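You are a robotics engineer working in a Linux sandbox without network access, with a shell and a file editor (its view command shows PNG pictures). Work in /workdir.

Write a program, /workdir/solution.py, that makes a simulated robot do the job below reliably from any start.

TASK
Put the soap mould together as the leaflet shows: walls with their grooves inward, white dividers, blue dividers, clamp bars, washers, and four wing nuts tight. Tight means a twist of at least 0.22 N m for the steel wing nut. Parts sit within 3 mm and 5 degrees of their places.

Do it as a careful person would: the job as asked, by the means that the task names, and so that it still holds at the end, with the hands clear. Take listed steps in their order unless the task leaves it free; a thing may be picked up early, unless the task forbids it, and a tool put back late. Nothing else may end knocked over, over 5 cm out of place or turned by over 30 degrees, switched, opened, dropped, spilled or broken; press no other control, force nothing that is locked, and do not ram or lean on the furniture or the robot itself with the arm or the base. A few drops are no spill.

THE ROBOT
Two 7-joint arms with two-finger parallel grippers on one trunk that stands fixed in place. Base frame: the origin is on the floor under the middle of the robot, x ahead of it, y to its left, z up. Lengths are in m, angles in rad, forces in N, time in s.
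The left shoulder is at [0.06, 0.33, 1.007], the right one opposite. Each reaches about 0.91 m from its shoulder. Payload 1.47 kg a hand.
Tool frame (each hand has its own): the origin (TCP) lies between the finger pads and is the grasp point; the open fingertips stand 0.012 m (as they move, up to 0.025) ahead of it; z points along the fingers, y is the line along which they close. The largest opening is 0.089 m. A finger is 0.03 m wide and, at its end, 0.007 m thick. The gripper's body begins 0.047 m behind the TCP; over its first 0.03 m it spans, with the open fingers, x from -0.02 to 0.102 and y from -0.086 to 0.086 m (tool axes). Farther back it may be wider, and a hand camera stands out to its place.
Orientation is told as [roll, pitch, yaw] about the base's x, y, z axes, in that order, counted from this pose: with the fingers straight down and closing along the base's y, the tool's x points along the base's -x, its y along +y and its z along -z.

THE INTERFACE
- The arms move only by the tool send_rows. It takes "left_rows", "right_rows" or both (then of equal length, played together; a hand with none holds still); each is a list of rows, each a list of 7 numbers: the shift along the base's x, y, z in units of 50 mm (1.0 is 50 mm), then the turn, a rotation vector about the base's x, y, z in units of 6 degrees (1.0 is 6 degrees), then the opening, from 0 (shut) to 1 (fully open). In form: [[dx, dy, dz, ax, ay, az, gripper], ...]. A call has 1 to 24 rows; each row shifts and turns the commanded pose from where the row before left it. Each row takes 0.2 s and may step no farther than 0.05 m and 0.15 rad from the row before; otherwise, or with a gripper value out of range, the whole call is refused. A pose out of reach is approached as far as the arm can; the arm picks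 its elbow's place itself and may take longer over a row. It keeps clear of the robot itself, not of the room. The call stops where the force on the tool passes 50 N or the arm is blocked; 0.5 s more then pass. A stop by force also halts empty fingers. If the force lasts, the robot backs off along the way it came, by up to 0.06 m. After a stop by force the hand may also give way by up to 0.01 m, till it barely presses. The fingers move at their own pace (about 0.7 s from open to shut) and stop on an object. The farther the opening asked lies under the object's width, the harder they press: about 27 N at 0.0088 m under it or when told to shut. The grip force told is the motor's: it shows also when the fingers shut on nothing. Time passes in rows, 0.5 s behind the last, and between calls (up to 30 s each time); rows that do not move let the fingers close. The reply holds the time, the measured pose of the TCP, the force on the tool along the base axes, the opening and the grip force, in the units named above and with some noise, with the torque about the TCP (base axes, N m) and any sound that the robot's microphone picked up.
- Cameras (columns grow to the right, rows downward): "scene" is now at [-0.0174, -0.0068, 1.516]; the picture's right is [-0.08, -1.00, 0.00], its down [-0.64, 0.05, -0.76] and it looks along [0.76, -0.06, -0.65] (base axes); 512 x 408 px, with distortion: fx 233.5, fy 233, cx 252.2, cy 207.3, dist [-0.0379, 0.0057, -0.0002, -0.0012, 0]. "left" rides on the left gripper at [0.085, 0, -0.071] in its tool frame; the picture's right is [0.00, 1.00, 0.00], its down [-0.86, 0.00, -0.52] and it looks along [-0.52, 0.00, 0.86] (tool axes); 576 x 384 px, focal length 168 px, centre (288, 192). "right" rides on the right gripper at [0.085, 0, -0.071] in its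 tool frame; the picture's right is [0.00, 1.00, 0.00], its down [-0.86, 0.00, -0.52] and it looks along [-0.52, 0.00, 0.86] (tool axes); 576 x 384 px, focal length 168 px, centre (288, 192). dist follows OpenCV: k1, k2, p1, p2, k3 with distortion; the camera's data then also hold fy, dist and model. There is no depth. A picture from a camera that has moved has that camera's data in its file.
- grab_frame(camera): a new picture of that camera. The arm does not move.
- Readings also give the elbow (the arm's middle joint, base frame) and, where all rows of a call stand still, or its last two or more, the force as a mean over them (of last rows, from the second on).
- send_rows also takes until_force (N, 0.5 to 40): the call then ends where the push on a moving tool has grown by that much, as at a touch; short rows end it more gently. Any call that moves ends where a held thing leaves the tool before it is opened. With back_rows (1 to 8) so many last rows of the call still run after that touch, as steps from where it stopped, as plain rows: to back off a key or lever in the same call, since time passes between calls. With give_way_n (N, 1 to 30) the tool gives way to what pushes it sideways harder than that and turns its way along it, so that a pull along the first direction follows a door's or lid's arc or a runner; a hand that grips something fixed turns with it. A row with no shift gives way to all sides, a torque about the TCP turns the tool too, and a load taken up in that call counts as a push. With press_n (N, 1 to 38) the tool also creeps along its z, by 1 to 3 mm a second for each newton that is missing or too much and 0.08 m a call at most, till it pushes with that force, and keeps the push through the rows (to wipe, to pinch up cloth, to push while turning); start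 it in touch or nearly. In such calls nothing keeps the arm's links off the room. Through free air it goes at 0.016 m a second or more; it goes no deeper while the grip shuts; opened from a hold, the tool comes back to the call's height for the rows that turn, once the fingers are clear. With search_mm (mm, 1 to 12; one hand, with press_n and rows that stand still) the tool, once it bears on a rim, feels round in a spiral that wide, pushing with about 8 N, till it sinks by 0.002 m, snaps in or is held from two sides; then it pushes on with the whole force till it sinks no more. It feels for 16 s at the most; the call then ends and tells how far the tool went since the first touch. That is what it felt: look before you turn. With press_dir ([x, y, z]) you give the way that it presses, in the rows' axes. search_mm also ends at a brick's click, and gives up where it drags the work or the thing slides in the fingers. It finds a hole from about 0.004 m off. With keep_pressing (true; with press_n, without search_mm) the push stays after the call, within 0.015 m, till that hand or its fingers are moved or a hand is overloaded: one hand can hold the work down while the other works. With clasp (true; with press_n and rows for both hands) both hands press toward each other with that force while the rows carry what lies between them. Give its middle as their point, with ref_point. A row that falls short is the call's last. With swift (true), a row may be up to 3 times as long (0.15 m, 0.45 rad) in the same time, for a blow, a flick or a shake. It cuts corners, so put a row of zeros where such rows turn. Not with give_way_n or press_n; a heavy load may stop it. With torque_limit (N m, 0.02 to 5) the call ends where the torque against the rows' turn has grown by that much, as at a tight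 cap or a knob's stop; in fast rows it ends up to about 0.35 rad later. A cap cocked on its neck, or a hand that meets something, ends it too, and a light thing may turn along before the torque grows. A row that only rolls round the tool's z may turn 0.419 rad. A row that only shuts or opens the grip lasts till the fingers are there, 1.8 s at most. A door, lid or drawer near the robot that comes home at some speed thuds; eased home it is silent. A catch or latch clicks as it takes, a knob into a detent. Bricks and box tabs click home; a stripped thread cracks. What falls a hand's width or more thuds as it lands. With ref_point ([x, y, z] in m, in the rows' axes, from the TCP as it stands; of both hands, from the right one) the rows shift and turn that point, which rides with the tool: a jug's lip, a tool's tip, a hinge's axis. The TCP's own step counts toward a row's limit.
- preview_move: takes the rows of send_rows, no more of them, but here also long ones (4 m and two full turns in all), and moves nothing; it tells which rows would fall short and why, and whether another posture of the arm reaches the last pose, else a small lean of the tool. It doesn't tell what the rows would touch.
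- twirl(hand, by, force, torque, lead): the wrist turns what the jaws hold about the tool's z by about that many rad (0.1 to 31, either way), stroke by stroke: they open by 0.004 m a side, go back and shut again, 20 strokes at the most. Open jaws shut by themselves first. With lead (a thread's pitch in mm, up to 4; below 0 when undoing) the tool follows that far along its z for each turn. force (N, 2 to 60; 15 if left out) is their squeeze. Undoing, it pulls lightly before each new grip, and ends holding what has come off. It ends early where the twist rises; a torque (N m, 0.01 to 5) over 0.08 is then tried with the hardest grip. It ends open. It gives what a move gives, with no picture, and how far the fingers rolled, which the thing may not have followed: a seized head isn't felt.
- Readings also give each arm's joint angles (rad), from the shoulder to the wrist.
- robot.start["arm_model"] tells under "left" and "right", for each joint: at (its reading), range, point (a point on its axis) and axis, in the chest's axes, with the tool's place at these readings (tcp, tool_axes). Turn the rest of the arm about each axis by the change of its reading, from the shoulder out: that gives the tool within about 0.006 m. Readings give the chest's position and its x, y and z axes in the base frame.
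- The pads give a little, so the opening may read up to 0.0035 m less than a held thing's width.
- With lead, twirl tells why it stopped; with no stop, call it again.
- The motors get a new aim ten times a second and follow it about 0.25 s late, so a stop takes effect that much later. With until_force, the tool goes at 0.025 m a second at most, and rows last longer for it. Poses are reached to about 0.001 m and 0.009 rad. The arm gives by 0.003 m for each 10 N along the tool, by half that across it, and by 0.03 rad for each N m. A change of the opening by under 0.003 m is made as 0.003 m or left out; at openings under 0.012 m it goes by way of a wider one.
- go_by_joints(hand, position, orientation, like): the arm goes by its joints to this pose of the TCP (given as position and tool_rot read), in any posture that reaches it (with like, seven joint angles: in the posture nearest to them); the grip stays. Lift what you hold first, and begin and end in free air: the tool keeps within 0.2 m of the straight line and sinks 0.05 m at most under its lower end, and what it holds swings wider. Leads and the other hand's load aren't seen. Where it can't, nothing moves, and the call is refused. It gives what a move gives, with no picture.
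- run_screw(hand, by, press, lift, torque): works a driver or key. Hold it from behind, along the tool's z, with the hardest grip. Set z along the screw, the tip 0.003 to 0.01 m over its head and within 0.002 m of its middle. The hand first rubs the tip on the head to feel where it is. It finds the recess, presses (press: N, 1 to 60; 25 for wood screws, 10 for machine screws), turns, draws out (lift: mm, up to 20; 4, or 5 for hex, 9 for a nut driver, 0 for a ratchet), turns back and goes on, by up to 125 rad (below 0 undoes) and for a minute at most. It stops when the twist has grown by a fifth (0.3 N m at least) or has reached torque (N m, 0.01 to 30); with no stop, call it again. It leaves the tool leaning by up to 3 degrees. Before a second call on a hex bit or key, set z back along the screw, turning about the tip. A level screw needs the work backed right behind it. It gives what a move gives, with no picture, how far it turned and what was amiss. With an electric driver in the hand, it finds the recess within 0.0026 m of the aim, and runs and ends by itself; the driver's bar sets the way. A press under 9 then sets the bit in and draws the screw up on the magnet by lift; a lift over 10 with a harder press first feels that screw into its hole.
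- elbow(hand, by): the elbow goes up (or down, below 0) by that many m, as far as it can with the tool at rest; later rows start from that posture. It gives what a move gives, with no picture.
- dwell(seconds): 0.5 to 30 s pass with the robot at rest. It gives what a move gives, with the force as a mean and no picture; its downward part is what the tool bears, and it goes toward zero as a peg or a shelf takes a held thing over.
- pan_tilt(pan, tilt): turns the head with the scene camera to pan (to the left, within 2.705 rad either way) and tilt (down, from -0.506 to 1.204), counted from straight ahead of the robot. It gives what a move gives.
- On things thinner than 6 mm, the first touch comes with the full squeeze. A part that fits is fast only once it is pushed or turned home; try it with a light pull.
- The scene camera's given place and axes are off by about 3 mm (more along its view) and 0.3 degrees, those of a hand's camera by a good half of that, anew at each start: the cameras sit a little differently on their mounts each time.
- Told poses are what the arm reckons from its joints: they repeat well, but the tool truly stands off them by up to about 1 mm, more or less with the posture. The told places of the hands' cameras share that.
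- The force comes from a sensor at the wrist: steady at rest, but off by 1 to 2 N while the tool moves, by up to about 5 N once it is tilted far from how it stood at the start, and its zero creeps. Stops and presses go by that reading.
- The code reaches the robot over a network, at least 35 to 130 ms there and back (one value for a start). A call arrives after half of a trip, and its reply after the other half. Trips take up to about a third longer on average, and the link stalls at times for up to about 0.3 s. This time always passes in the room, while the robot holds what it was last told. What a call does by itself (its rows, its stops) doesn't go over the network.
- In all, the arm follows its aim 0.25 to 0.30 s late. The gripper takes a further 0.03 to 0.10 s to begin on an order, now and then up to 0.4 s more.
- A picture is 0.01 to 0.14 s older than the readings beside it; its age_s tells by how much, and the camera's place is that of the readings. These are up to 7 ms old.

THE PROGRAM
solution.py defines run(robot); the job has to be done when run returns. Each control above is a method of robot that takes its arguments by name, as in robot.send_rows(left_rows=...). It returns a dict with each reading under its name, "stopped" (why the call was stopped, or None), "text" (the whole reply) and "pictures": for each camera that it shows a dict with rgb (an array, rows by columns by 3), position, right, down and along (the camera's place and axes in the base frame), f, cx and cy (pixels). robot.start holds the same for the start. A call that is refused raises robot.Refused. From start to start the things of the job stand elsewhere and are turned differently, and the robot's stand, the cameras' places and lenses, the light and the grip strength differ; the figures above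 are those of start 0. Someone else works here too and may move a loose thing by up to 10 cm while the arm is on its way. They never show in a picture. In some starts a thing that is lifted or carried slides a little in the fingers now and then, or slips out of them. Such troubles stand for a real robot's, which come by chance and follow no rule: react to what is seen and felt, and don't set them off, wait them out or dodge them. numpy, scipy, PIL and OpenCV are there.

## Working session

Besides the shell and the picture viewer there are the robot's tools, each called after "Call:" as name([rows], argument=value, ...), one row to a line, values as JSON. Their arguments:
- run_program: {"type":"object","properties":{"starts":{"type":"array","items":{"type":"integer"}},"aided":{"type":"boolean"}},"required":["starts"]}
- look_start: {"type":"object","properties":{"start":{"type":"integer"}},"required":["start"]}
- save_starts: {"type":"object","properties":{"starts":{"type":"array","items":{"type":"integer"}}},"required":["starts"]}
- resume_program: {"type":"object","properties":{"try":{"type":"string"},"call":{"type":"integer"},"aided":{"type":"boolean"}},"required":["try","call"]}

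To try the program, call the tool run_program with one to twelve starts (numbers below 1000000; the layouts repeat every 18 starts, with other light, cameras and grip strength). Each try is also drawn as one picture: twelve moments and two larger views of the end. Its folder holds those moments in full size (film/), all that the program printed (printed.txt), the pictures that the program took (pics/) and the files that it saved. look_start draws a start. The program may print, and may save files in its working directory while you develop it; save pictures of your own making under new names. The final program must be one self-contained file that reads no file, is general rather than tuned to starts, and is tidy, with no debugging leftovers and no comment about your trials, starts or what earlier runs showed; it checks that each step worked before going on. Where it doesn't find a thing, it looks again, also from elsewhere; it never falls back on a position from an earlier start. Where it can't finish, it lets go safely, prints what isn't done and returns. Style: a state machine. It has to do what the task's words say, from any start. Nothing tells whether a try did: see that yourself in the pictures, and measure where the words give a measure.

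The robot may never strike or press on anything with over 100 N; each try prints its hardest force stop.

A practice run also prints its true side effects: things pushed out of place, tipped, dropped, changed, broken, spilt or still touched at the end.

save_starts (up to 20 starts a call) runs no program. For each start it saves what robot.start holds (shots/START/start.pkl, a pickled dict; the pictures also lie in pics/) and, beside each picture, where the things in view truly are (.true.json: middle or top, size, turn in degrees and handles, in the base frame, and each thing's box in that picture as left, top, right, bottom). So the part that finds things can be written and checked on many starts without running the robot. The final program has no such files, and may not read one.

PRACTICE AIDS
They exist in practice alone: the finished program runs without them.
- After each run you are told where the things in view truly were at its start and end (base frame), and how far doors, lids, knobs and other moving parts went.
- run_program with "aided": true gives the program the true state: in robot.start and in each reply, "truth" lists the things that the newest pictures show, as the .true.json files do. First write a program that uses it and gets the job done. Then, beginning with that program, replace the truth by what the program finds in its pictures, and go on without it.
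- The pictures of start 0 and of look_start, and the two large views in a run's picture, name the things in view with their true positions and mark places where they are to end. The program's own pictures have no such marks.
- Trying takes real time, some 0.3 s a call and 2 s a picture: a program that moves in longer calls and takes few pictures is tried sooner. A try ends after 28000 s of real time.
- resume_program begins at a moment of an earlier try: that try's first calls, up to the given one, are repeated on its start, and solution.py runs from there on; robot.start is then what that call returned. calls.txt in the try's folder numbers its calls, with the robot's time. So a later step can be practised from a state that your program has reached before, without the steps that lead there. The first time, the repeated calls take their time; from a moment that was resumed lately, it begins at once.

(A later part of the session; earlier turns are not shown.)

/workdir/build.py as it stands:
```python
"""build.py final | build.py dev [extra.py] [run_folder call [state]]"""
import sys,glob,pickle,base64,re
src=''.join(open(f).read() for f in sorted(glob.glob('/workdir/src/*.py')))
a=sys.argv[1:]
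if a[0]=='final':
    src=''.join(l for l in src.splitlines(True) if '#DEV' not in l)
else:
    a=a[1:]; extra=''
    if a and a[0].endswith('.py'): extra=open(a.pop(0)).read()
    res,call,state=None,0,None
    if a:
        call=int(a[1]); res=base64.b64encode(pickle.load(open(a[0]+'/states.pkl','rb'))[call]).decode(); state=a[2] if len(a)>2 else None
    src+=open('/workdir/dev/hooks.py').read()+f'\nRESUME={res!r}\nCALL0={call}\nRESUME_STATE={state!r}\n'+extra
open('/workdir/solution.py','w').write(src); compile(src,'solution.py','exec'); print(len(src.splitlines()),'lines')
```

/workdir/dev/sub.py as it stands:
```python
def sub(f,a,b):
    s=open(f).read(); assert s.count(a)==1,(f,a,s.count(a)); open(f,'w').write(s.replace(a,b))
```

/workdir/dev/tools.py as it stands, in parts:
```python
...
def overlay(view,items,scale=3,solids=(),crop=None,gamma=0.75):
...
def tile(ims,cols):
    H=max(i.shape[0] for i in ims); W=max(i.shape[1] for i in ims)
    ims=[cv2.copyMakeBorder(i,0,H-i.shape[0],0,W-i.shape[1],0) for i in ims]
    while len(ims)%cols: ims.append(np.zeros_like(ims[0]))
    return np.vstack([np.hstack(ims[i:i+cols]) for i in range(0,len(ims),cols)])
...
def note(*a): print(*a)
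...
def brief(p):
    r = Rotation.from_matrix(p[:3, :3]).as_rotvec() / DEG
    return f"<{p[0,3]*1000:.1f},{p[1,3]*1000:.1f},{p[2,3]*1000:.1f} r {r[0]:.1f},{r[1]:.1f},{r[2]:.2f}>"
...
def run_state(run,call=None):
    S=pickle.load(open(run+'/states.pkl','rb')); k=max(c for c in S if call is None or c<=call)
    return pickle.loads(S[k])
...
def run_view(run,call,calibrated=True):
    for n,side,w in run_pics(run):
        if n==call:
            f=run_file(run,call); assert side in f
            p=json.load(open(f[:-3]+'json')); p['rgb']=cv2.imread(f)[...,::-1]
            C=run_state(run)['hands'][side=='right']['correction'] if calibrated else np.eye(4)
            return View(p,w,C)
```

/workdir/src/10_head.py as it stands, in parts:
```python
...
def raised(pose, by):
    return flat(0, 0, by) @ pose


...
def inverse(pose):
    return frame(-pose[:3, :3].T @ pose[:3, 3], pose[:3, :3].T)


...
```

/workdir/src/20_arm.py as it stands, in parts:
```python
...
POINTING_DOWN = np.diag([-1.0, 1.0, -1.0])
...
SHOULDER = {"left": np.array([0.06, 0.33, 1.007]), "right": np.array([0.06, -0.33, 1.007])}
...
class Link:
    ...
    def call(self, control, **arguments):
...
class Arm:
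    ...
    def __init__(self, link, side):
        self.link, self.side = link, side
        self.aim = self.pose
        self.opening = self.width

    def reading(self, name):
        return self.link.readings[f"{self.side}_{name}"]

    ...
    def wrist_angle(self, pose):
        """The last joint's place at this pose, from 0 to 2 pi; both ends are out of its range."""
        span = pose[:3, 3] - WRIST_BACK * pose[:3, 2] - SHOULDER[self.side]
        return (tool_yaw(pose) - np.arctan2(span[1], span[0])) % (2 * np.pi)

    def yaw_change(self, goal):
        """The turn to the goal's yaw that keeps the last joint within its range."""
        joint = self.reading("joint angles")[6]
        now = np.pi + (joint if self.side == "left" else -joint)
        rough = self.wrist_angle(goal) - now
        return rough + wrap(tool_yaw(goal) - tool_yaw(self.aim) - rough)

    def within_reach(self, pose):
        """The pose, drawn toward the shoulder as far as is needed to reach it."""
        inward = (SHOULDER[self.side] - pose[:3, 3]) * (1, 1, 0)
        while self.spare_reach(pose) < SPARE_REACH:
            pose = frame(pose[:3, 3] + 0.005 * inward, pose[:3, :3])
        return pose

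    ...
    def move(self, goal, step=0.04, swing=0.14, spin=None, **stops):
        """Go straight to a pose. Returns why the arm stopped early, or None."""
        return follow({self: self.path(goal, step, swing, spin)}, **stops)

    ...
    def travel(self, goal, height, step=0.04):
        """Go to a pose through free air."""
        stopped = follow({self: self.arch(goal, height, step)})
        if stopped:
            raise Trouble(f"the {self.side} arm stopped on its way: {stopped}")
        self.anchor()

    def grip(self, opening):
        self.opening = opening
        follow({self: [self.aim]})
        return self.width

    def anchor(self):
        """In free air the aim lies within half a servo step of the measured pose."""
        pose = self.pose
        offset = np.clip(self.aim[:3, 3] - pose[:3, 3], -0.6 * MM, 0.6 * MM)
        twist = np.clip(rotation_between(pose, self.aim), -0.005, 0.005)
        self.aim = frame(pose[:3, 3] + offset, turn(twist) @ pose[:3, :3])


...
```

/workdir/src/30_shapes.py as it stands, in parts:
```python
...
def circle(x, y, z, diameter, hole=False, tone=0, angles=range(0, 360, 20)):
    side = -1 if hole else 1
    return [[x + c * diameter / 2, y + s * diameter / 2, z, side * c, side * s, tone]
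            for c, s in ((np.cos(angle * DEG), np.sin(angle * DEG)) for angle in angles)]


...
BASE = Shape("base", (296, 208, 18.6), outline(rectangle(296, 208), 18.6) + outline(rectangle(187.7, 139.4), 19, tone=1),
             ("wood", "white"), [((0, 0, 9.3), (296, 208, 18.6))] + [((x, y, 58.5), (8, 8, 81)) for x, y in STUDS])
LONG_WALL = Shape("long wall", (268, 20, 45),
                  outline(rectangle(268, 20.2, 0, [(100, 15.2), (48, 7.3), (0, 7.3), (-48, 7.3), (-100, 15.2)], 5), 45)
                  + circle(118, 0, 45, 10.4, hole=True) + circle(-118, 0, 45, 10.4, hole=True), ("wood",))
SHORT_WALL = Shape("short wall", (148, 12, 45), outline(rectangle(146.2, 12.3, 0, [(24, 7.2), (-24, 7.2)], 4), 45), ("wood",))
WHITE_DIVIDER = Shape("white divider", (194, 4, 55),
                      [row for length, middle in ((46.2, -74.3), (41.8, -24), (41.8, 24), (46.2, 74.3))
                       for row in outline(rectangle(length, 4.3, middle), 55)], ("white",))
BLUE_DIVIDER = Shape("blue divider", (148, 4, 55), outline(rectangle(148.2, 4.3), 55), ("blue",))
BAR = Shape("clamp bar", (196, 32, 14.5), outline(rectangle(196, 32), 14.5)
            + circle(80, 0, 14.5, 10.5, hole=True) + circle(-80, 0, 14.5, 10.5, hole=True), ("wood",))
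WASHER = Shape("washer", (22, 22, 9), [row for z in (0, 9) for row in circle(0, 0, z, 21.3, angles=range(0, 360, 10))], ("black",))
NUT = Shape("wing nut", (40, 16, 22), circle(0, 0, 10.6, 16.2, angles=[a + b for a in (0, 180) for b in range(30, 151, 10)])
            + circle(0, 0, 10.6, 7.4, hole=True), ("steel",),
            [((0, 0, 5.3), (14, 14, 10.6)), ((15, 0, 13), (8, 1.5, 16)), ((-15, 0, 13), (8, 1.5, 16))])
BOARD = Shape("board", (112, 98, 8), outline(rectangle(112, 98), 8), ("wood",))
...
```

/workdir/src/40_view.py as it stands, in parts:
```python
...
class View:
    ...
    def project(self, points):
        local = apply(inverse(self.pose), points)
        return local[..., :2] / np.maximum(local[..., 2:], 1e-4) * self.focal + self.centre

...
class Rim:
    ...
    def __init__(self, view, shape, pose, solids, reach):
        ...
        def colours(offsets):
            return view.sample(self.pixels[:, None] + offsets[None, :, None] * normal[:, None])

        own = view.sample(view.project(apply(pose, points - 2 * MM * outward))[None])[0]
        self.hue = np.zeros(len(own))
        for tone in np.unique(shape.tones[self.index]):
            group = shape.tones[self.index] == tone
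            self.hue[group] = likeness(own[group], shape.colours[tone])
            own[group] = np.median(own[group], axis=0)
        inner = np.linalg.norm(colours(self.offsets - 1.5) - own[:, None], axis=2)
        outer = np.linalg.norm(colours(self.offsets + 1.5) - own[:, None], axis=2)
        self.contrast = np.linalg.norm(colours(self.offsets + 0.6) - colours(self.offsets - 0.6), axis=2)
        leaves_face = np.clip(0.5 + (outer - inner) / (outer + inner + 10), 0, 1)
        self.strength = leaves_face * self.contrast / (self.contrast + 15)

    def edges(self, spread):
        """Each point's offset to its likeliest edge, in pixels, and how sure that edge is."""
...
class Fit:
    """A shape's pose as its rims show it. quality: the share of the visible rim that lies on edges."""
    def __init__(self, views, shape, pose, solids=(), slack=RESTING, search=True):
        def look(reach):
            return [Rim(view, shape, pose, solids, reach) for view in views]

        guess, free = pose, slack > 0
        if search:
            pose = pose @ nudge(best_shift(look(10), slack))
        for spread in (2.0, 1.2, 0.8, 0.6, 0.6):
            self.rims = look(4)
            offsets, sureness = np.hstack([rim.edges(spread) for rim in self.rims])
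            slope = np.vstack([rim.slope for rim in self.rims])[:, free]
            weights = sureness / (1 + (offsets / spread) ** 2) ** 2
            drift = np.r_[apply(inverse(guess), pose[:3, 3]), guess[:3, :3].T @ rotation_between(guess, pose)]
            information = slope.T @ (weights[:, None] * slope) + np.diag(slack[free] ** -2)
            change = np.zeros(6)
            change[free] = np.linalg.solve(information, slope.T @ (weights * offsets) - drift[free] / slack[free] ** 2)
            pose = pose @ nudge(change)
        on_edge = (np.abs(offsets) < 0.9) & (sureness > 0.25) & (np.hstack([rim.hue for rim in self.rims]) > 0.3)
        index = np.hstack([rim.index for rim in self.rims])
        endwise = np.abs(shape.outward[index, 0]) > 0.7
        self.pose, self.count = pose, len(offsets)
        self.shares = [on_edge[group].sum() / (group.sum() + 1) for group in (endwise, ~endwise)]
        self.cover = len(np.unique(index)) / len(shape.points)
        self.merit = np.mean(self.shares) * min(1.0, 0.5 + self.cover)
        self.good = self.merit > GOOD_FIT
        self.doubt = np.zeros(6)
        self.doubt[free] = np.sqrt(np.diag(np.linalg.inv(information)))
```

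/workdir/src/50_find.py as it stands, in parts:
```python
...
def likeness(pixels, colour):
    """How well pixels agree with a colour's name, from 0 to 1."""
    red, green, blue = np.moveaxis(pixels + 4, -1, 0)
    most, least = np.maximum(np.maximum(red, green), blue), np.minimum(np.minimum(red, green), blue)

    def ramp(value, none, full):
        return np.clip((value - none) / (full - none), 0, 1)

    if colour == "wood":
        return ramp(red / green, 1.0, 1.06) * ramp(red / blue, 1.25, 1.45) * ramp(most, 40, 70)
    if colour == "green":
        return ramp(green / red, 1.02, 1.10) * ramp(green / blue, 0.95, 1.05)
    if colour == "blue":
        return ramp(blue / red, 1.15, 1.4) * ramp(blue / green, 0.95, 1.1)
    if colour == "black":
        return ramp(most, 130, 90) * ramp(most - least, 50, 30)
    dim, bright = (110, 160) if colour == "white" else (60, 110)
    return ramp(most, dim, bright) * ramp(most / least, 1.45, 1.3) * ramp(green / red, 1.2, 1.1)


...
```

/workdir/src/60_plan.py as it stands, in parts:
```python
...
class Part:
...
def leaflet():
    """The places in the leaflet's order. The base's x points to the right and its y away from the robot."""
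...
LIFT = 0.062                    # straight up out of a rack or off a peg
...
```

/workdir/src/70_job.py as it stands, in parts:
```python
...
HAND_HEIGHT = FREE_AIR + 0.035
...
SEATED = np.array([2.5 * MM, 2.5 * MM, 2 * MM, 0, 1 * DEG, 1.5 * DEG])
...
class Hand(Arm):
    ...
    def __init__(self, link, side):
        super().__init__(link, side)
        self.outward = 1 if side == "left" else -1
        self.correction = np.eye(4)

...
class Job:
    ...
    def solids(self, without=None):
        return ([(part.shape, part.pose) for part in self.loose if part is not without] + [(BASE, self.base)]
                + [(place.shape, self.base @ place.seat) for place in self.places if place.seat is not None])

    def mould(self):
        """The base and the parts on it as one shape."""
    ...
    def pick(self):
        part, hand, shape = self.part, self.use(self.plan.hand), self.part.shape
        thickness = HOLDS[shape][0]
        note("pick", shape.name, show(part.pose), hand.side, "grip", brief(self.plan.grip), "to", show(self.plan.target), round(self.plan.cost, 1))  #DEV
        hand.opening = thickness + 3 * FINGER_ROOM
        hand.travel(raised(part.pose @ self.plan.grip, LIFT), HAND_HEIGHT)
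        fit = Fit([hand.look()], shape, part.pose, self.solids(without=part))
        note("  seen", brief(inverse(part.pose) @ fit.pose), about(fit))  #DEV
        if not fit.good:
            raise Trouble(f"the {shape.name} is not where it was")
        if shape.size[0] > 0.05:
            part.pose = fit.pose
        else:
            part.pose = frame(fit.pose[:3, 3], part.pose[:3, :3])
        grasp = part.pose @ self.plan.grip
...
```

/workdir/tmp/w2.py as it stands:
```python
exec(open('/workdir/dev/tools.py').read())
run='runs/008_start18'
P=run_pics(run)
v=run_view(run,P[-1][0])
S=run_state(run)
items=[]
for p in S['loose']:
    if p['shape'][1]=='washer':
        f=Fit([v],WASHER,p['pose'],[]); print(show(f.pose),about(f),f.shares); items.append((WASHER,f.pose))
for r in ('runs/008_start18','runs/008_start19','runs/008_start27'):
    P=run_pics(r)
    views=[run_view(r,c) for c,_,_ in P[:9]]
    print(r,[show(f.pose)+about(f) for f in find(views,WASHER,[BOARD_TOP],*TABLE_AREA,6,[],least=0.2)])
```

```bash
cd /workdir; python - <<'E'
exec(open('dev/sub.py').read())
sub('src/50_find.py','ramp(most, 130, 90) * ramp(most - least, 50, 30)','ramp(green, 115, 80)')
sub('src/20_arm.py','''        self.link, self.side = link, side
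''','''        self.link, self.side = link, side
        self.outward = 1 if side == "left" else -1
''')
sub('src/70_job.py','''        self.outward = 1 if side == "left" else -1
''','')
sub('src/20_arm.py','''        joint = self.reading("joint angles")[6]
        now = np.pi + (joint if self.side == "left" else -joint)
''','''        now = np.pi + self.outward * self.reading("joint angles")[6]
''')
sub('src/20_arm.py','''    def grip(self, opening):''','''    def untwist(self):
        """Bring the elbow back on top, as a twisted shoulder runs into its stop on a long reach."""
        if abs(self.reading("joint angles")[2]) > 0.6:
            pose = self.within_reach(raised(self.aim, max(0.0, 0.95 - self.aim[2, 3])))
            self.move(pose, spin=0.0)
            x, y, _ = pose[:3, 3] - SHOULDER[self.side]
            like = [-self.outward * np.arctan2(y, x), 0.3, 0, 2, 0, 0.9, self.outward * (self.wrist_angle(pose) - np.pi)]
            orientation = Rotation.from_matrix(pose[:3, :3] @ POINTING_DOWN).as_euler("xyz")
            before = self.reading("joint angles")  #DEV
            self.link.call("go_by_joints", hand=self.side, position=pose[:3, 3].tolist(), orientation=orientation.tolist(),
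                           like=list(map(float, like)))
            note("untwist", self.side, before, self.reading("joint angles"), brief(inverse(pose) @ self.pose))  #DEV
            self.anchor()

    def grip(self, opening):''')
sub('src/70_job.py','''        hand.travel(raised(part.pose @ self.plan.grip, LIFT), HAND_HEIGHT)
''','''        hand.untwist()
        hand.travel(raised(part.pose @ self.plan.grip, LIFT), HAND_HEIGHT)
''')
E
python build.py dev dev/n1.py runs/008_start18 263 choose
```

```text
1217 lines
```

Call:
resume_program(try="008_start18", call=263)

```text
start 18: the program ran to its end; ended at 521 s after 11 calls; force stops 0; side effects: loaf washer1 is still touched; picture: runs/010_start18/film.png
truly, at the start (base frame, m): mould base middle [0.763, -0.046, 0.789], turned -93.0 degrees; long mould wall middle [0.716, 0.149, 0.762], turned 176.0 degrees; short mould wall middle [0.739, 0.264, 0.762], turned 161.0 degrees; clamp bar middle [0.48, -0.011, 0.747], turned -98.0 degrees; long mould wall middle [0.727, 0.201, 0.762], turned 178.0 degrees; short mould wall middle [0.783, 0.348, 0.762], turned -176.0 degrees; clamp bar middle [0.6, 0.009, 0.747], turned -101.0 degrees; long white divider middle [0.754, -0.291, 0.775], turned -20.0 degrees; long white divider middle [0.74, -0.329, 0.775], turned -20.0 degrees; short blue divider middle [0.727, -0.366, 0.775], turned -20.0 degrees; short blue divider middle [0.713, -0.404, 0.775], turned -20.0 degrees; short blue divider middle [0.7, -0.442, 0.775], turned -20.0 degrees; thick washer middle [0.506, 0.335, 0.752], turned -98.0 degrees; thick washer middle [0.564, 0.327, 0.752], turned -98.0 degrees; thick washer middle [0.498, 0.276, 0.752], turned -98.0 degrees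; thick washer middle [0.555, 0.268, 0.752], turned -98.0 degrees
truly, at the end (base frame, m): mould base middle [0.516, -0.021, 0.789], turned -91.0 degrees; long mould wall middle [0.436, -0.02, 0.782], turned -91.0 degrees; short mould wall middle [0.516, -0.121, 0.782], turned -1.0 degrees; clamp bar middle [0.517, 0.096, 0.812], turned 179.0 degrees; long mould wall middle [0.597, -0.021, 0.782], turned 89.0 degrees; short mould wall middle [0.518, 0.079, 0.782], turned 180.0 degrees; clamp bar middle [0.516, -0.138, 0.812], turned 179.0 degrees; long white divider middle [0.493, -0.021, 0.787], turned 90.0 degrees; long white divider middle [0.541, -0.021, 0.787], turned 90.0 degrees; short blue divider middle [0.518, -0.068, 0.787], turned 0.0 degrees; short blue divider middle [0.518, 0.027, 0.787], turned 0.0 degrees; short blue divider middle [0.517, -0.02, 0.787], turned 0.0 degrees; thick washer middle [0.506, 0.335, 0.752], turned -98.0 degrees; thick washer middle [0.597, -0.14, 0.851], turned -129.0 degrees; thick washer middle [0.498, 0.276, 0.752], turned -98.0 degrees; thick washer middle [0.555, 0.268, 0.752], turned -98.0 degrees
the mould is not where it was
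```

```bash
cd /workdir; cat > lg <<'E'
#!/bin/bash
# lg RUN [tail]
grep -v ' pic \|found\|STATE' runs/$1*/log.txt | sed 's/stopped in row \([0-9]*\) ([a-z]* hand): the force on the tool changed by as much as was asked; the commanded pose now lies on the row.s line, as far along as the tool got/touch@\1/' | cut -c1-${W:-200} | tail -${2:-60}
E
chmod +x lg; ./lg 010
```

```text
[264 505s] pick washer (563.7,327.2,748.0 0.00) left grip <-3.5,0.0,28.5 r 179.6,-0.0,12.56> to (595.8,-137.7,819.1 -30.35) 32.4
[266 508s] untwist left [0.99, -0.548, -1.134, 2.217, -0.525, 1.223, 0.113] [-0.309, -0.195, -0.01, 2.244, -0.005, 1.089, -0.321] <-0.2,0.4,0.6 r 0.2,0.1,0.21>
[268 510s]   seen <-0.3,0.1,0.0 r 0.0,0.0,0.00>  m=0.87 n=36
[271 514s]   gripped 0.0216 <-0.4,0.4,0.2 r 0.0,-0.2,-0.09> <-0.5,0.4,0.2 r 0.0,-0.2,-0.09> [0.1, 0.3, 0.4]
[274 521s]   in hand <0.7,-0.3,-0.0 r 0.0,0.0,0.00>  m=0.62 n=19 0.0216
[274 521s] mould (515.0,-19.7,740.0 -90.12) moved <0.5,-1.5,0.0 r 0.0,0.0,0.23>  m=0.47 n=233
[274 521s] TROUBLE the mould is not where it was
```

```bash
cd /workdir; cat >> dev/tools.py <<'E'
def job_at(run,call):
    S=run_state(run,call); J=object.__new__(Job); J.places=leaflet()
    SS={s.name:s for s in (BASE, LONG_WALL, SHORT_WALL, WHITE_DIVIDER, BLUE_DIVIDER, BAR, WASHER, NUT, BOARD)}
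    for p,v in zip(J.places,S['places']): vars(p).update(v)
    J.loose=[Part(SS[p['shape'][1]],p['pose']) for p in S['loose']]
    vars(J).update({k:v for k,v in S['rest'].items() if isinstance(v,(np.ndarray,int,float))})
    return J
def marks(view,fit,shape,scale=3,crop=None,gamma=0.75):
    im=overlay(view,[],scale,gamma=gamma)
    for r in fit.rims[:1]:
        o,s=r.edges(0.6)
        for uv,a,b,h in zip(r.pixels,o,s,r.hue):
            c=(0,255,0) if abs(a)<0.9 and b>0.25 and h>0.3 else (255,0,0) if h<=0.3 else (0,0,255)
            cv2.circle(im,tuple(np.int32(np.round(((uv+0.5)*scale-0.5)*8))),12,c,-1,cv2.LINE_AA,3)
    if crop: im=im[crop[1]*scale:crop[3]*scale,crop[0]*scale:crop[2]*scale]
    return im
E
cat > tmp/w6.py <<'E'
exec(open('/workdir/dev/tools.py').read())
run='runs/010_start18'
v=run_view(run,274); J=job_at(run,274); M=J.mould()
f=Fit([v],M,J.base,J.solids()); print(f.shares,f.cover,f.doubt*1000)
cv2.imwrite('tmp/a.png',marks(v,f,M,3,crop=(120,30,576,330)))
E
python tmp/w6.py
```

```text
[np.float64(0.6299212598425197), np.float64(0.6869565217391305)] 0.20202020202020202 [0.24 0.23 0.   0.   0.   2.66]
```

View /workdir/tmp/a.png

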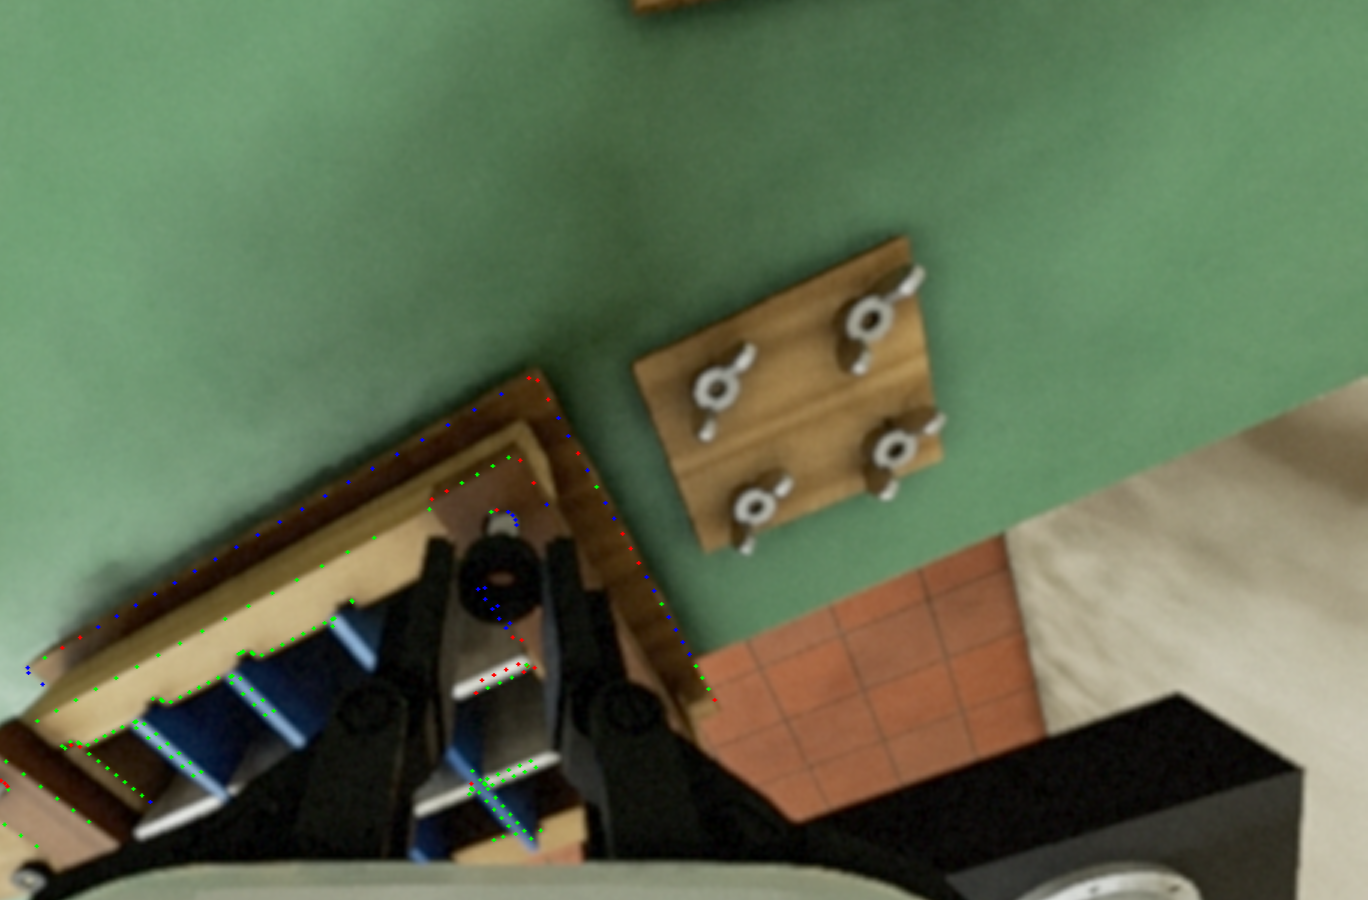

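```bash
cd /workdir; python - <<'E'
exec(open('dev/sub.py').read())
sub('src/50_find.py','ramp(red / blue, 1.25, 1.45) * ramp(most, 40, 70)','ramp(red / blue, 1.25, 1.45) * ramp(most, 25, 45)')
sub('src/40_view.py','len(np.unique(index)) / len(shape.points)','len(np.unique(index)) / min(len(shape.points), 300)')
E
python tmp/w6.py; python build.py dev dev/n1.py runs/008_start18 263 choose
```

```text
[np.float64(0.7086614173228346), np.float64(0.6869565217391305)] 0.8 [0.24 0.23 0.   0.   0.   2.66]
1217 lines
```

Call:
resume_program(try="008_start18", call=263)

```text
start 18: the program ran to its end; ended at 603 s after 67 calls; force stops 0; side effects: none; picture: runs/011_start18/film.png
truly, at the start (base frame, m): mould base middle [0.763, -0.046, 0.789], turned -93.0 degrees; long mould wall middle [0.716, 0.149, 0.762], turned 176.0 degrees; short mould wall middle [0.739, 0.264, 0.762], turned 161.0 degrees; clamp bar middle [0.48, -0.011, 0.747], turned -98.0 degrees; long mould wall middle [0.727, 0.201, 0.762], turned 178.0 degrees; short mould wall middle [0.783, 0.348, 0.762], turned -176.0 degrees; clamp bar middle [0.6, 0.009, 0.747], turned -101.0 degrees; long white divider middle [0.754, -0.291, 0.775], turned -20.0 degrees; long white divider middle [0.74, -0.329, 0.775], turned -20.0 degrees; short blue divider middle [0.727, -0.366, 0.775], turned -20.0 degrees; short blue divider middle [0.713, -0.404, 0.775], turned -20.0 degrees; short blue divider middle [0.7, -0.442, 0.775], turned -20.0 degrees; thick washer middle [0.506, 0.335, 0.752], turned -98.0 degrees; thick washer middle [0.564, 0.327, 0.752], turned -98.0 degrees; thick washer middle [0.498, 0.276, 0.752], turned -98.0 degrees; thick washer middle [0.555, 0.268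, 0.752], turned -98.0 degrees
truly, at the end (base frame, m): mould base middle [0.516, -0.021, 0.789], turned -91.0 degrees; long mould wall middle [0.436, -0.02, 0.782], turned -91.0 degrees; short mould wall middle [0.516, -0.121, 0.782], turned -1.0 degrees; clamp bar middle [0.517, 0.096, 0.812], turned 179.0 degrees; long mould wall middle [0.597, -0.021, 0.782], turned 89.0 degrees; short mould wall middle [0.517, 0.079, 0.782], turned 180.0 degrees; clamp bar middle [0.515, -0.139, 0.812], turned 179.0 degrees; long white divider middle [0.493, -0.021, 0.787], turned 90.0 degrees; long white divider middle [0.541, -0.021, 0.787], turned 90.0 degrees; short blue divider middle [0.518, -0.068, 0.787], turned 0.0 degrees; short blue divider middle [0.518, 0.027, 0.787], turned 0.0 degrees; short blue divider middle [0.517, -0.02, 0.787], turned 0.0 degrees; thick washer middle [0.596, 0.096, 0.824], turned -129.0 degrees; thick washer middle [0.595, -0.14, 0.824], turned -131.0 degrees; thick washer middle [0.435, -0.138, 0.824], turned -159.0 degrees; thick washer middle [0.437, 0.097, 0.824], turned -129.0 degrees
the near left washer does not sit right
```

```bash
cd /workdir; ./lg 011
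```

```text
[264 506s] pick washer (563.7,327.2,748.0 0.00) left grip <-3.5,0.0,28.5 r 179.6,-0.0,12.56> to (595.8,-137.7,819.1 -30.35) 32.4
[266 509s] untwist left [0.99, -0.548, -1.134, 2.217, -0.525, 1.223, 0.113] [-0.316, -0.195, -0.005, 2.244, -0.005, 1.093, -0.319] <-0.7,0.4,0.8 r 0.2,0.0,0.09>
[268 511s]   seen <-0.3,0.1,0.0 r 0.0,0.0,0.00>  m=0.92 n=36
[271 515s]   gripped 0.0216 <0.4,0.6,0.4 r 0.1,0.0,0.32> <0.2,0.6,0.5 r 0.2,-0.0,-0.20> [0.2, 0.7, 0.5]
[274 522s]   in hand <-0.1,-0.3,0.0 r 0.0,0.0,0.00>  m=0.65 n=19 0.0216
[274 522s] mould (515.0,-19.7,740.0 -90.20) moved <0.5,-1.5,0.0 r 0.0,0.0,0.15>  m=0.69 n=224
[275 523s]   hover <0.6,-0.6,23.4 r 0.1,-0.3,0.04> [-0.1, 0.4, -0.2]
[276 526s]   down None <1.4,-0.9,0.3 r -0.1,-0.1,0.07> [-1.1, 0.8, 3.8]
[282 532s] mould (515.7,-19.7,740.0 -90.46) moved <0.0,0.6,0.0 r 0.0,0.0,-0.26>  m=0.72 n=1242
[282 532s]   seated far right washer <1.3,-1.5,0.9 r -0.0,0.1,-0.00>  m=0.81 n=71
[282 532s] pick washer (506.3,335.5,748.0 0.00) left grip <0.0,0.0,26.7 r 180.0,-0.0,0.00> to (596.6,97.6,819.1 -30.46) 0.3
[284 536s]   seen <-0.1,-0.4,0.0 r 0.0,0.0,0.00>  m=0.95 n=36
[287 540s]   gripped 0.0216 <0.1,-0.1,-0.5 r -0.0,0.1,0.21> <-0.1,-0.1,-0.4 r -0.0,0.1,0.21> [-0.1, 0.4, 0.2]
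[290 546s]   in hand <1.1,-0.2,0.0 r 0.0,0.0,0.00>  m=0.58 n=18 0.0216
[290 546s] mould (515.2,-20.8,740.0 -90.38) moved <1.1,-0.4,0.0 r 0.0,0.0,0.08>  m=0.79 n=562
[291 547s]   hover <0.3,-1.0,23.1 r -0.1,-0.2,0.10> [-0.1, 0.0, 0.2]
[292 549s]   down None <1.1,-0.0,1.0 r -0.1,-0.3,0.10> [1.4, 0.9, 5.5]
[298 556s] mould (515.6,-20.8,740.0 -90.34) moved <0.0,0.3,0.0 r 0.0,0.0,0.05>  m=0.72 n=1238
[298 556s]   seated far left washer <-0.1,-0.3,0.5 r -0.0,-0.0,-0.00>  m=0.69 n=65
[298 556s] pick washer (498.1,275.8,748.0 0.00) left grip <0.0,0.0,26.7 r 180.0,-0.0,0.00> to (434.9,-138.3,819.1 -60.34) 0.6
[300 558s]   seen <-0.2,-0.0,0.0 r 0.0,0.0,0.00>  m=0.95 n=36
[303 563s]   gripped 0.0216 <0.4,0.2,0.1 r 0.0,0.1,-0.09> <0.3,0.3,-0.1 r 0.0,0.1,-0.09> [0.0, 0.2, 0.4]
[306 569s]   in hand <0.3,-0.3,0.0 r 0.0,0.0,0.00>  m=0.58 n=18 0.0216
[306 569s] mould (516.3,-19.9,740.0 -90.41) moved <-0.9,0.7,0.0 r 0.0,0.0,-0.07>  m=0.75 n=504
[307 570s]   hover <0.3,-0.3,23.2 r -0.1,0.1,-0.01> [0.0, 0.3, -0.4]
[308 573s]   down None <1.1,-0.3,0.7 r -0.1,0.0,-0.01> [-0.9, 0.6, 5.3]
[314 580s] mould (516.3,-20.0,740.0 -90.45) moved <0.1,-0.0,0.0 r 0.0,0.0,-0.04>  m=0.69 n=1268
[314 580s]   seated near right washer <0.6,-0.4,0.5 r -0.0,0.0,0.00>  m=0.77 n=47
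[314 580s] pick washer (555.1,267.7,748.0 0.00) left grip <0.0,0.0,26.7 r 180.0,-0.0,0.00> to (437.2,98.6,819.1 -30.45) 0.3
[316 583s]   seen <0.1,-0.2,0.0 r 0.0,0.0,0.00>  m=0.95 n=36
[319 588s]   gripped 0.0216 <0.2,0.5,-0.1 r 0.1,-0.1,-0.09> <0.1,0.4,-0.1 r 0.1,-0.1,-0.09> [0.1, 0.1, 0.7]
[322 593s]   in hand <0.1,-0.1,0.0 r 0.0,0.0,0.00>  m=0.58 n=18 0.0216
[322 593s] mould (515.8,-20.7,740.0 -90.53) moved <0.8,-0.5,0.0 r 0.0,0.0,-0.09>  m=0.83 n=314
[323 594s]   hover <0.3,-0.5,23.3 r 0.2,0.0,0.25> [0.5, 0.2, 0.0]
[324 596s]   down None <0.8,-0.5,0.9 r 0.2,0.0,0.25> [-0.8, 1.1, 5.6]
[330 603s] mould (516.4,-20.6,740.0 -90.37) moved <-0.1,0.6,0.0 r 0.0,0.0,0.16>  m=0.69 n=1249
[330 603s]   seated near left washer <-1.8,1.4,0.6 r -0.0,-0.0,0.00>  m=0.42 n=69
[330 603s] TROUBLE the near left washer does not sit right
```

```bash
cd /workdir; cat > tmp/w7.py <<'E'
exec(open('/workdir/dev/tools.py').read())
run='runs/011_start18'
ims=[]
for c in (328,330):
    v=run_view(run,c); J=job_at(run,c); M=J.mould()
    f=Fit([v],WASHER,J.target,J.solids(),SEATED); print(f.shares,f.cover,brief(inverse(J.target)@f.pose))
    u=v.project(J.target[:3,3]).astype(int)
    ims.append(marks(v,f,WASHER,8,crop=(u[0]-40,u[1]-40,u[0]+40,u[1]+40)))
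for c in (290,306):
    v=run_view(run,c); ims.append(overlay(v,[],8,crop=(248,170,328,250),gamma=0.55))
cv2.imwrite('tmp/a.png',tile(ims,2))
E
python tmp/w7.py
```

```text
[np.float64(0.5263157894736842), np.float64(0.5789473684210527)] 0.5 <-1.6,1.5,0.4 r -0.0,-0.0,0.00>
[np.float64(0.6923076923076923), np.float64(0.8421052631578947)] 0.4166666666666667 <0.1,-1.0,0.2 r 0.0,0.0,0.00>
```

View /workdir/tmp/a.png

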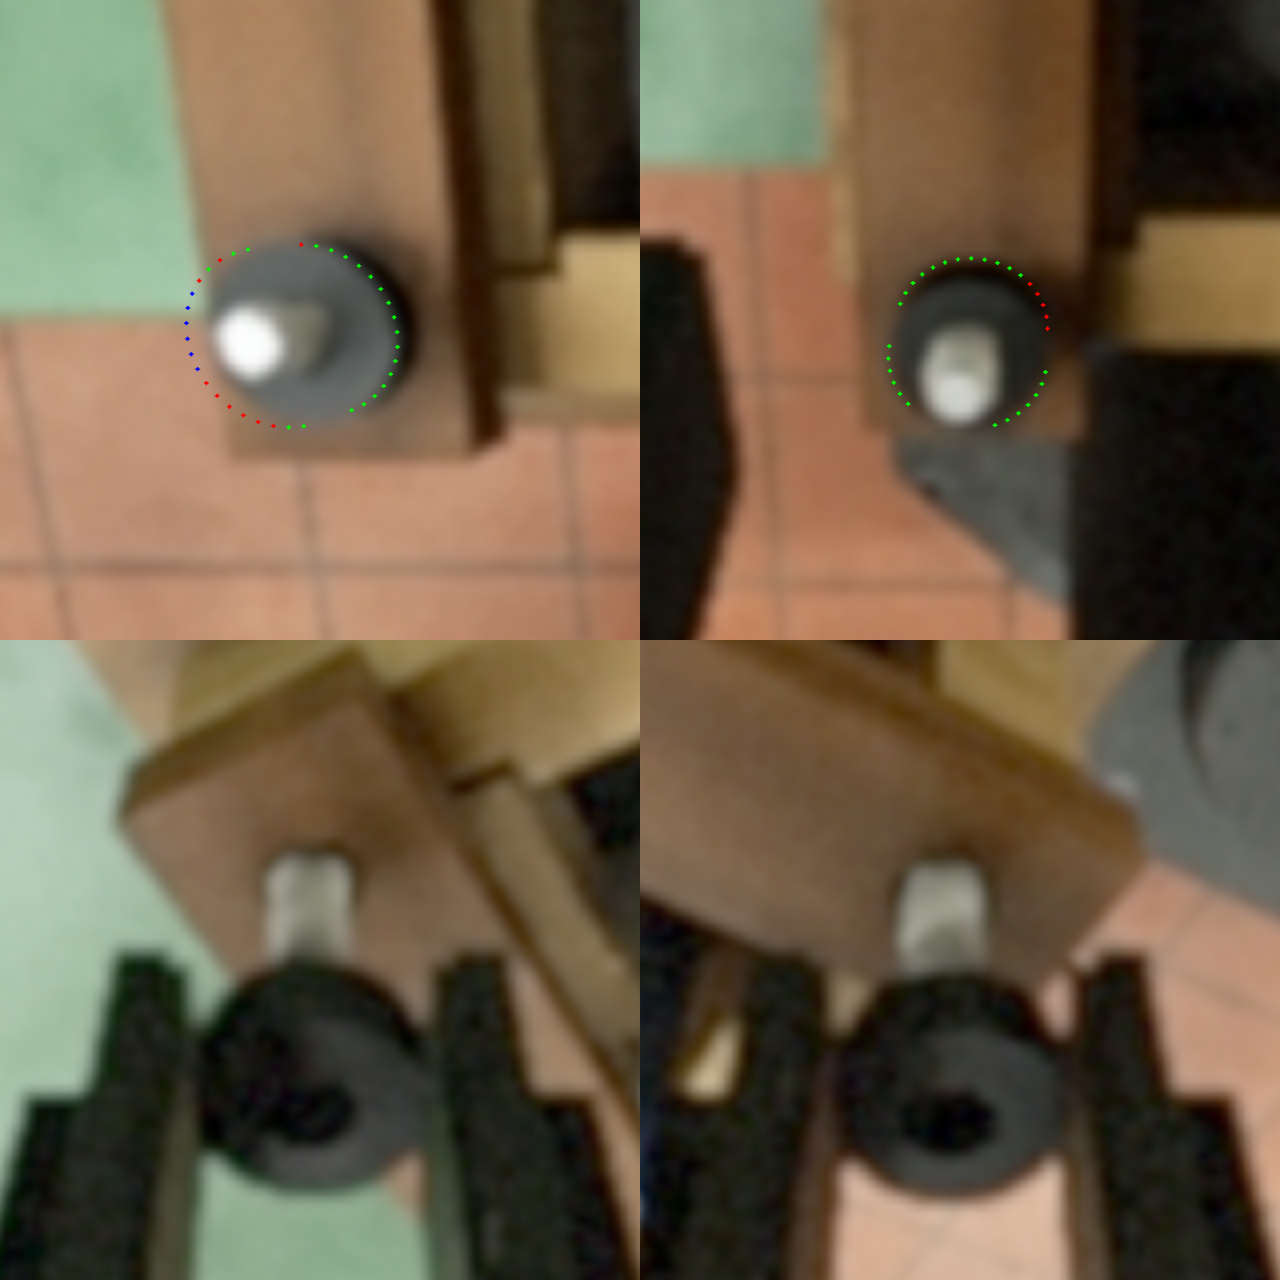

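```bash
cd /workdir; python - <<'E'
exec(open('dev/sub.py').read())
sub('src/50_find.py','ramp(green, 115, 80)','ramp(green, 130, 95)')
sub('src/40_view.py','own[group] = np.median(own[group], axis=0)','own[group] = 0 if shape is WASHER else np.median(own[group], axis=0)')
E
python tmp/w7.py; python tmp/w2.py | tail -3; grep STATE runs/011_start18/log.txt | tail -2;  python build.py dev dev/n1.py runs/011_start18 326
```

```text
[np.float64(0.7058823529411765), np.float64(0.7333333333333333)] 0.4166666666666667 <0.4,-0.5,0.2 r 0.0,-0.0,-0.00>
[np.float64(0.9230769230769231), np.float64(0.8421052631578947)] 0.4166666666666667 <0.1,-1.1,0.2 r 0.0,-0.0,0.00>
runs/008_start18 ['(563.4,327.4,748.0 yaw -0.00 tilt 0.00) m=0.98 n=180', '(555.0,267.8,748.0 yaw 0.00 tilt 0.00) m=0.98 n=136', '(505.9,335.5,748.0 yaw -0.00 tilt 0.00) m=0.97 n=140', '(497.7,275.9,748.0 yaw 0.00 tilt 0.00) m=0.97 n=133', '(512.9,-284.9,748.0 yaw 0.00 tilt 0.00) m=0.43 n=181', '(523.7,-229.3,748.0 yaw 0.00 tilt 0.00) m=0.36 n=182']
runs/008_start19 ['(552.8,327.8,748.0 yaw -0.00 tilt 0.00) m=0.97 n=180', '(495.0,332.0,748.0 yaw -0.00 tilt 0.00) m=0.97 n=106', '(548.4,268.0,748.0 yaw 0.00 tilt 0.00) m=0.90 n=134', '(490.8,272.2,748.0 yaw 0.00 tilt 0.00) m=0.85 n=113', '(579.1,-229.6,748.0 yaw -0.00 tilt 0.00) m=0.40 n=180', '(489.8,-245.2,748.0 yaw -0.00 tilt 0.00) m=0.38 n=136']
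runs/008_start27 ['(571.8,307.8,748.0 yaw -0.00 tilt 0.00) m=0.99 n=180', '(532.6,381.5,748.0 yaw -0.00 tilt 0.00) m=0.99 n=144', '(588.4,365.4,748.0 yaw -0.00 tilt 0.00) m=0.98 n=144', '(515.9,323.9,748.0 yaw -0.00 tilt 0.00) m=0.98 n=164', '(509.6,-300.2,748.0 yaw 0.00 tilt 0.00) m=0.45 n=170', '(587.6,-343.2,748.0 yaw -0.00 tilt 0.00) m=0.39 n=153']
[320 590s] STATE insert
[326 600s] STATE check
1217 lines
```

Call:
resume_program(try="011_start18", call=326)

```text
start 18: the program ran to its end; ended at 642 s after 28 calls; force stops 0; side effects: loaf wing3 is still touched; picture: runs/012_start18/film.png
truly, at the start (base frame, m): mould base middle [0.763, -0.046, 0.789], turned -93.0 degrees; long mould wall middle [0.716, 0.149, 0.762], turned 176.0 degrees; short mould wall middle [0.739, 0.264, 0.762], turned 161.0 degrees; clamp bar middle [0.48, -0.011, 0.747], turned -98.0 degrees; long mould wall middle [0.727, 0.201, 0.762], turned 178.0 degrees; short mould wall middle [0.783, 0.348, 0.762], turned -176.0 degrees; clamp bar middle [0.6, 0.009, 0.747], turned -101.0 degrees; long white divider middle [0.754, -0.291, 0.775], turned -20.0 degrees; long white divider middle [0.74, -0.329, 0.775], turned -20.0 degrees; short blue divider middle [0.727, -0.366, 0.775], turned -20.0 degrees; short blue divider middle [0.713, -0.404, 0.775], turned -20.0 degrees; short blue divider middle [0.7, -0.442, 0.775], turned -20.0 degrees; thick washer middle [0.506, 0.335, 0.752], turned -98.0 degrees; thick washer middle [0.564, 0.327, 0.752], turned -98.0 degrees; thick washer middle [0.498, 0.276, 0.752], turned -98.0 degrees; thick washer middle [0.555, 0.268, 0.752], turned -98.0 degrees
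truly, at the end (base frame, m): mould base middle [0.516, -0.021, 0.789], turned -90.0 degrees; long mould wall middle [0.436, -0.02, 0.782], turned -91.0 degrees; short mould wall middle [0.516, -0.121, 0.782], turned -1.0 degrees; clamp bar middle [0.517, 0.096, 0.812], turned 179.0 degrees; long mould wall middle [0.597, -0.022, 0.782], turned 89.0 degrees; short mould wall middle [0.518, 0.079, 0.782], turned 180.0 degrees; clamp bar middle [0.515, -0.139, 0.812], turned 179.0 degrees; long white divider middle [0.493, -0.021, 0.787], turned 90.0 degrees; long white divider middle [0.541, -0.021, 0.787], turned 90.0 degrees; short blue divider middle [0.517, -0.069, 0.787], turned 0.0 degrees; short blue divider middle [0.518, 0.027, 0.787], turned 0.0 degrees; short blue divider middle [0.517, -0.021, 0.787], turned 0.0 degrees; thick washer middle [0.597, 0.096, 0.824], turned -129.0 degrees; thick washer middle [0.595, -0.141, 0.824], turned -131.0 degrees; thick washer middle [0.435, -0.138, 0.824], turned -160.0 degrees; thick washer middle [0.437, 0.097, 0.824], turned -129.0 degrees
```

```bash
cd /workdir; ./lg 012
```

```text
[330 603s] mould (516.3,-20.8,740.0 -90.39) moved <0.1,0.5,0.0 r 0.0,0.0,0.15>  m=0.70 n=1254
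[330 603s]   seated near left washer <0.1,-1.0,1.0 r -0.0,0.0,0.00>  m=0.80 n=60
[331 606s] pick wing nut (573.3,-287.9,748.0 130.00) right grip <0.0,0.0,27.0 r 0.0,180.0,0.00> to (595.5,-139.4,828.1 -150.39) 2.3
[333 610s] untwist right [0.473, -0.271, -0.737, 2.239, -0.202, 1.11, -0.155] [-0.311, -0.195, -0.009, 2.243, -0.002, 1.094, -0.319] <-0.4,-0.1,0.1 r 0.1,-0.0,-0.09>
[335 613s]   seen <-0.1,0.1,0.0 r 0.0,0.0,0.00>  m=0.96 n=44
[338 617s]   gripped 0.0161 <0.1,0.1,0.2 r 0.0,-0.1,0.11> <-0.1,0.4,0.3 r 0.0,-0.1,0.11> [-0.1, -0.1, 0.5]
[342 626s]   in hand <1.4,0.0,0.0 r 0.0,0.0,0.00>  m=0.00 n=15 0.0161
[342 626s] mould (516.4,-19.1,740.0 -90.31) moved <-1.8,0.1,0.0 r 0.0,0.0,0.08>  m=0.61 n=303
[343 628s]   hover <1.0,-0.8,13.8 r -0.1,-0.1,-0.17> [-0.3, -0.1, 0.1]
[343 628s]     hover <1.0,-0.8,13.8 r -0.1,-0.1,-0.17> F [-0.3, -0.1, 0.1] T [0.02, -0.03, 0.02] w 0.0161 j7 -115
[344 630s]     touch True <0.5,-1.6,8.1 r -0.2,-0.1,-0.28> F [-2.7, -1.6, 0.7] T [0.05, -0.02, 0.01] w 0.0156 j7 -115
[346 632s]     turn 0 None <0.7,-1.9,7.8 r -0.2,0.0,-45.32> F [-3.2, -3.2, 4.0] T [0.03, 0.04, 0.06] w 0.0152 j7 -73
[347 633s]     turn 1 None <0.6,-2.0,7.5 r -0.4,-0.0,-89.90> F [-5.5, -3.6, 4.6] T [0.06, 0.02, 0.05] w 0.0152 j7 -32
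[348 635s]     turn 2 None <0.2,-1.9,7.3 r -0.5,-0.2,-134.99> F [-5.3, -3.1, 4.1] T [0.02, 0.01, 0.06] w 0.0152 j7 10
[349 637s]     turn 3 None <0.2,-1.6,7.1 r 0.4,0.2,179.68> F [-4.6, -3.1, 3.1] T [0.07, 0.0, 0.05] w 0.0152 j7 53
[350 639s]     turn 4 None <0.2,-1.2,7.1 r 0.4,-0.0,135.11> F [-3.9, -1.7, 2.5] T [0.05, -0.01, 0.06] w 0.0152 j7 95
[351 640s]     turn 5 None <0.5,-1.1,6.9 r 0.1,-0.1,89.73> F [-1.7, -2.0, 2.9] T [0.03, 0.05, 0.05] w 0.0152 j7 138
[353 642s]     pull False <0.5,-1.1,6.9 r 0.1,-0.1,89.78> F [0.3, -0.2, -1.9] T [0.04, -0.1, 0.01] w 0.0152 j7 138
```

```bash
cd /workdir; grep '^34[456]\|^35[13]' runs/012_start18/trace.txt | sed 's/left_[^|]*|//g; s/chest[^|]*|//g' | cut -c1-900; cat > tmp/n2.py <<'E'
exec(open('/workdir/dev/tools.py').read())
run='runs/012_start18'
ims=[overlay(run_view(run,c),[],6,crop=(238,165,338,265),gamma=0.6) for c in (335,342,345,354)]
cv2.imwrite('tmp/a.png',tile(ims,2))
E
python tmp/n2.py
```

```text
344 send_rows {'right_rows': 10, 'until_force': 3} => time: 629.6 |         right_position: [0.5954, -0.139, 0.8632] | right_tool_rot: [-0.003, -0.002, -0.534] | right_contact_force: [-2.7, -1.6, 0.7] | right_ft_torque: [0.05, -0.02, 0.01] | right_width: 0.0156 | right_gripper_force: 27.7 | right_joint angles: [-0.243, 0.541, 0.693, 1.754, -0.407, 0.997, -2.002] | right_elbow: [0.248, -0.342, 1.2369] | right joints allow a turn about the tool's z of: [5.411, -1.396] |   head pan, tilt: [-0.093, 0.846] | stopped in row 7 (right hand): the force on the tool changed by as much as was asked; the commanded pose now lies on the row's line, as far along as the tool got
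345 grab_frame {'camera': 'right'} => taken
346 send_rows {'right_rows': 6, 'press_n': 4} => time: 631.5 |         right_position: [0.5955, -0.1394, 0.8629] | right_tool_rot: [-0.004, -0.001, -1.32] | right_contact_force: [-3.2, -3.2, 4.0] | right_ft_torque: [0.03, 0.04, 0.06] | right_width: 0.0152 | right_gripper_force: 27.5 | right_joint angles: [-0.126, 0.499, 0.548, 1.759, -0.309, 0.972, -1.278] | right_elbow: [0.242, -0.325, 1.2429] | right joints allow a turn about the tool's z of: [4.712, -2.094] |   head pan, tilt: [-0.093, 0.846]
351 send_rows {'right_rows': 6, 'press_n': 4} => time: 640.4 |         right_position: [0.5956, -0.1387, 0.862] | right_tool_rot: [0.0, -0.002, 1.037] | right_contact_force: [-1.7, -2.0, 2.9] | right_ft_torque: [0.03, 0.05, 0.05] | right_width: 0.0152 | right_gripper_force: 27.2 | right_joint angles: [0.456, 0.44, -0.129, 1.772, 0.07, 0.934, 2.402] | right_elbow: [0.217, -0.261, 1.25] | right joints allow a turn about the tool's z of: [0.698, -6.109] |   head pan, tilt: [-0.093, 0.846]
353 send_rows {'right_rows': 5, 'until_force': 6} => time: 642.0 |         right_position: [0.5956, -0.1387, 0.862] | right_tool_rot: [0.0, -0.002, 1.038] | right_contact_force: [0.3, -0.2, -1.9] | right_ft_torque: [0.04, -0.1, 0.01] | right_width: 0.0152 | right_gripper_force: 28.0 | right_joint angles: [0.456, 0.438, -0.129, 1.773, 0.07, 0.934, 2.4] | right_elbow: [0.217, -0.261, 1.25] | right joints allow a turn about the tool's z of: [0.698, -6.109] |   head pan, tilt: [-0.093, 0.846]
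```

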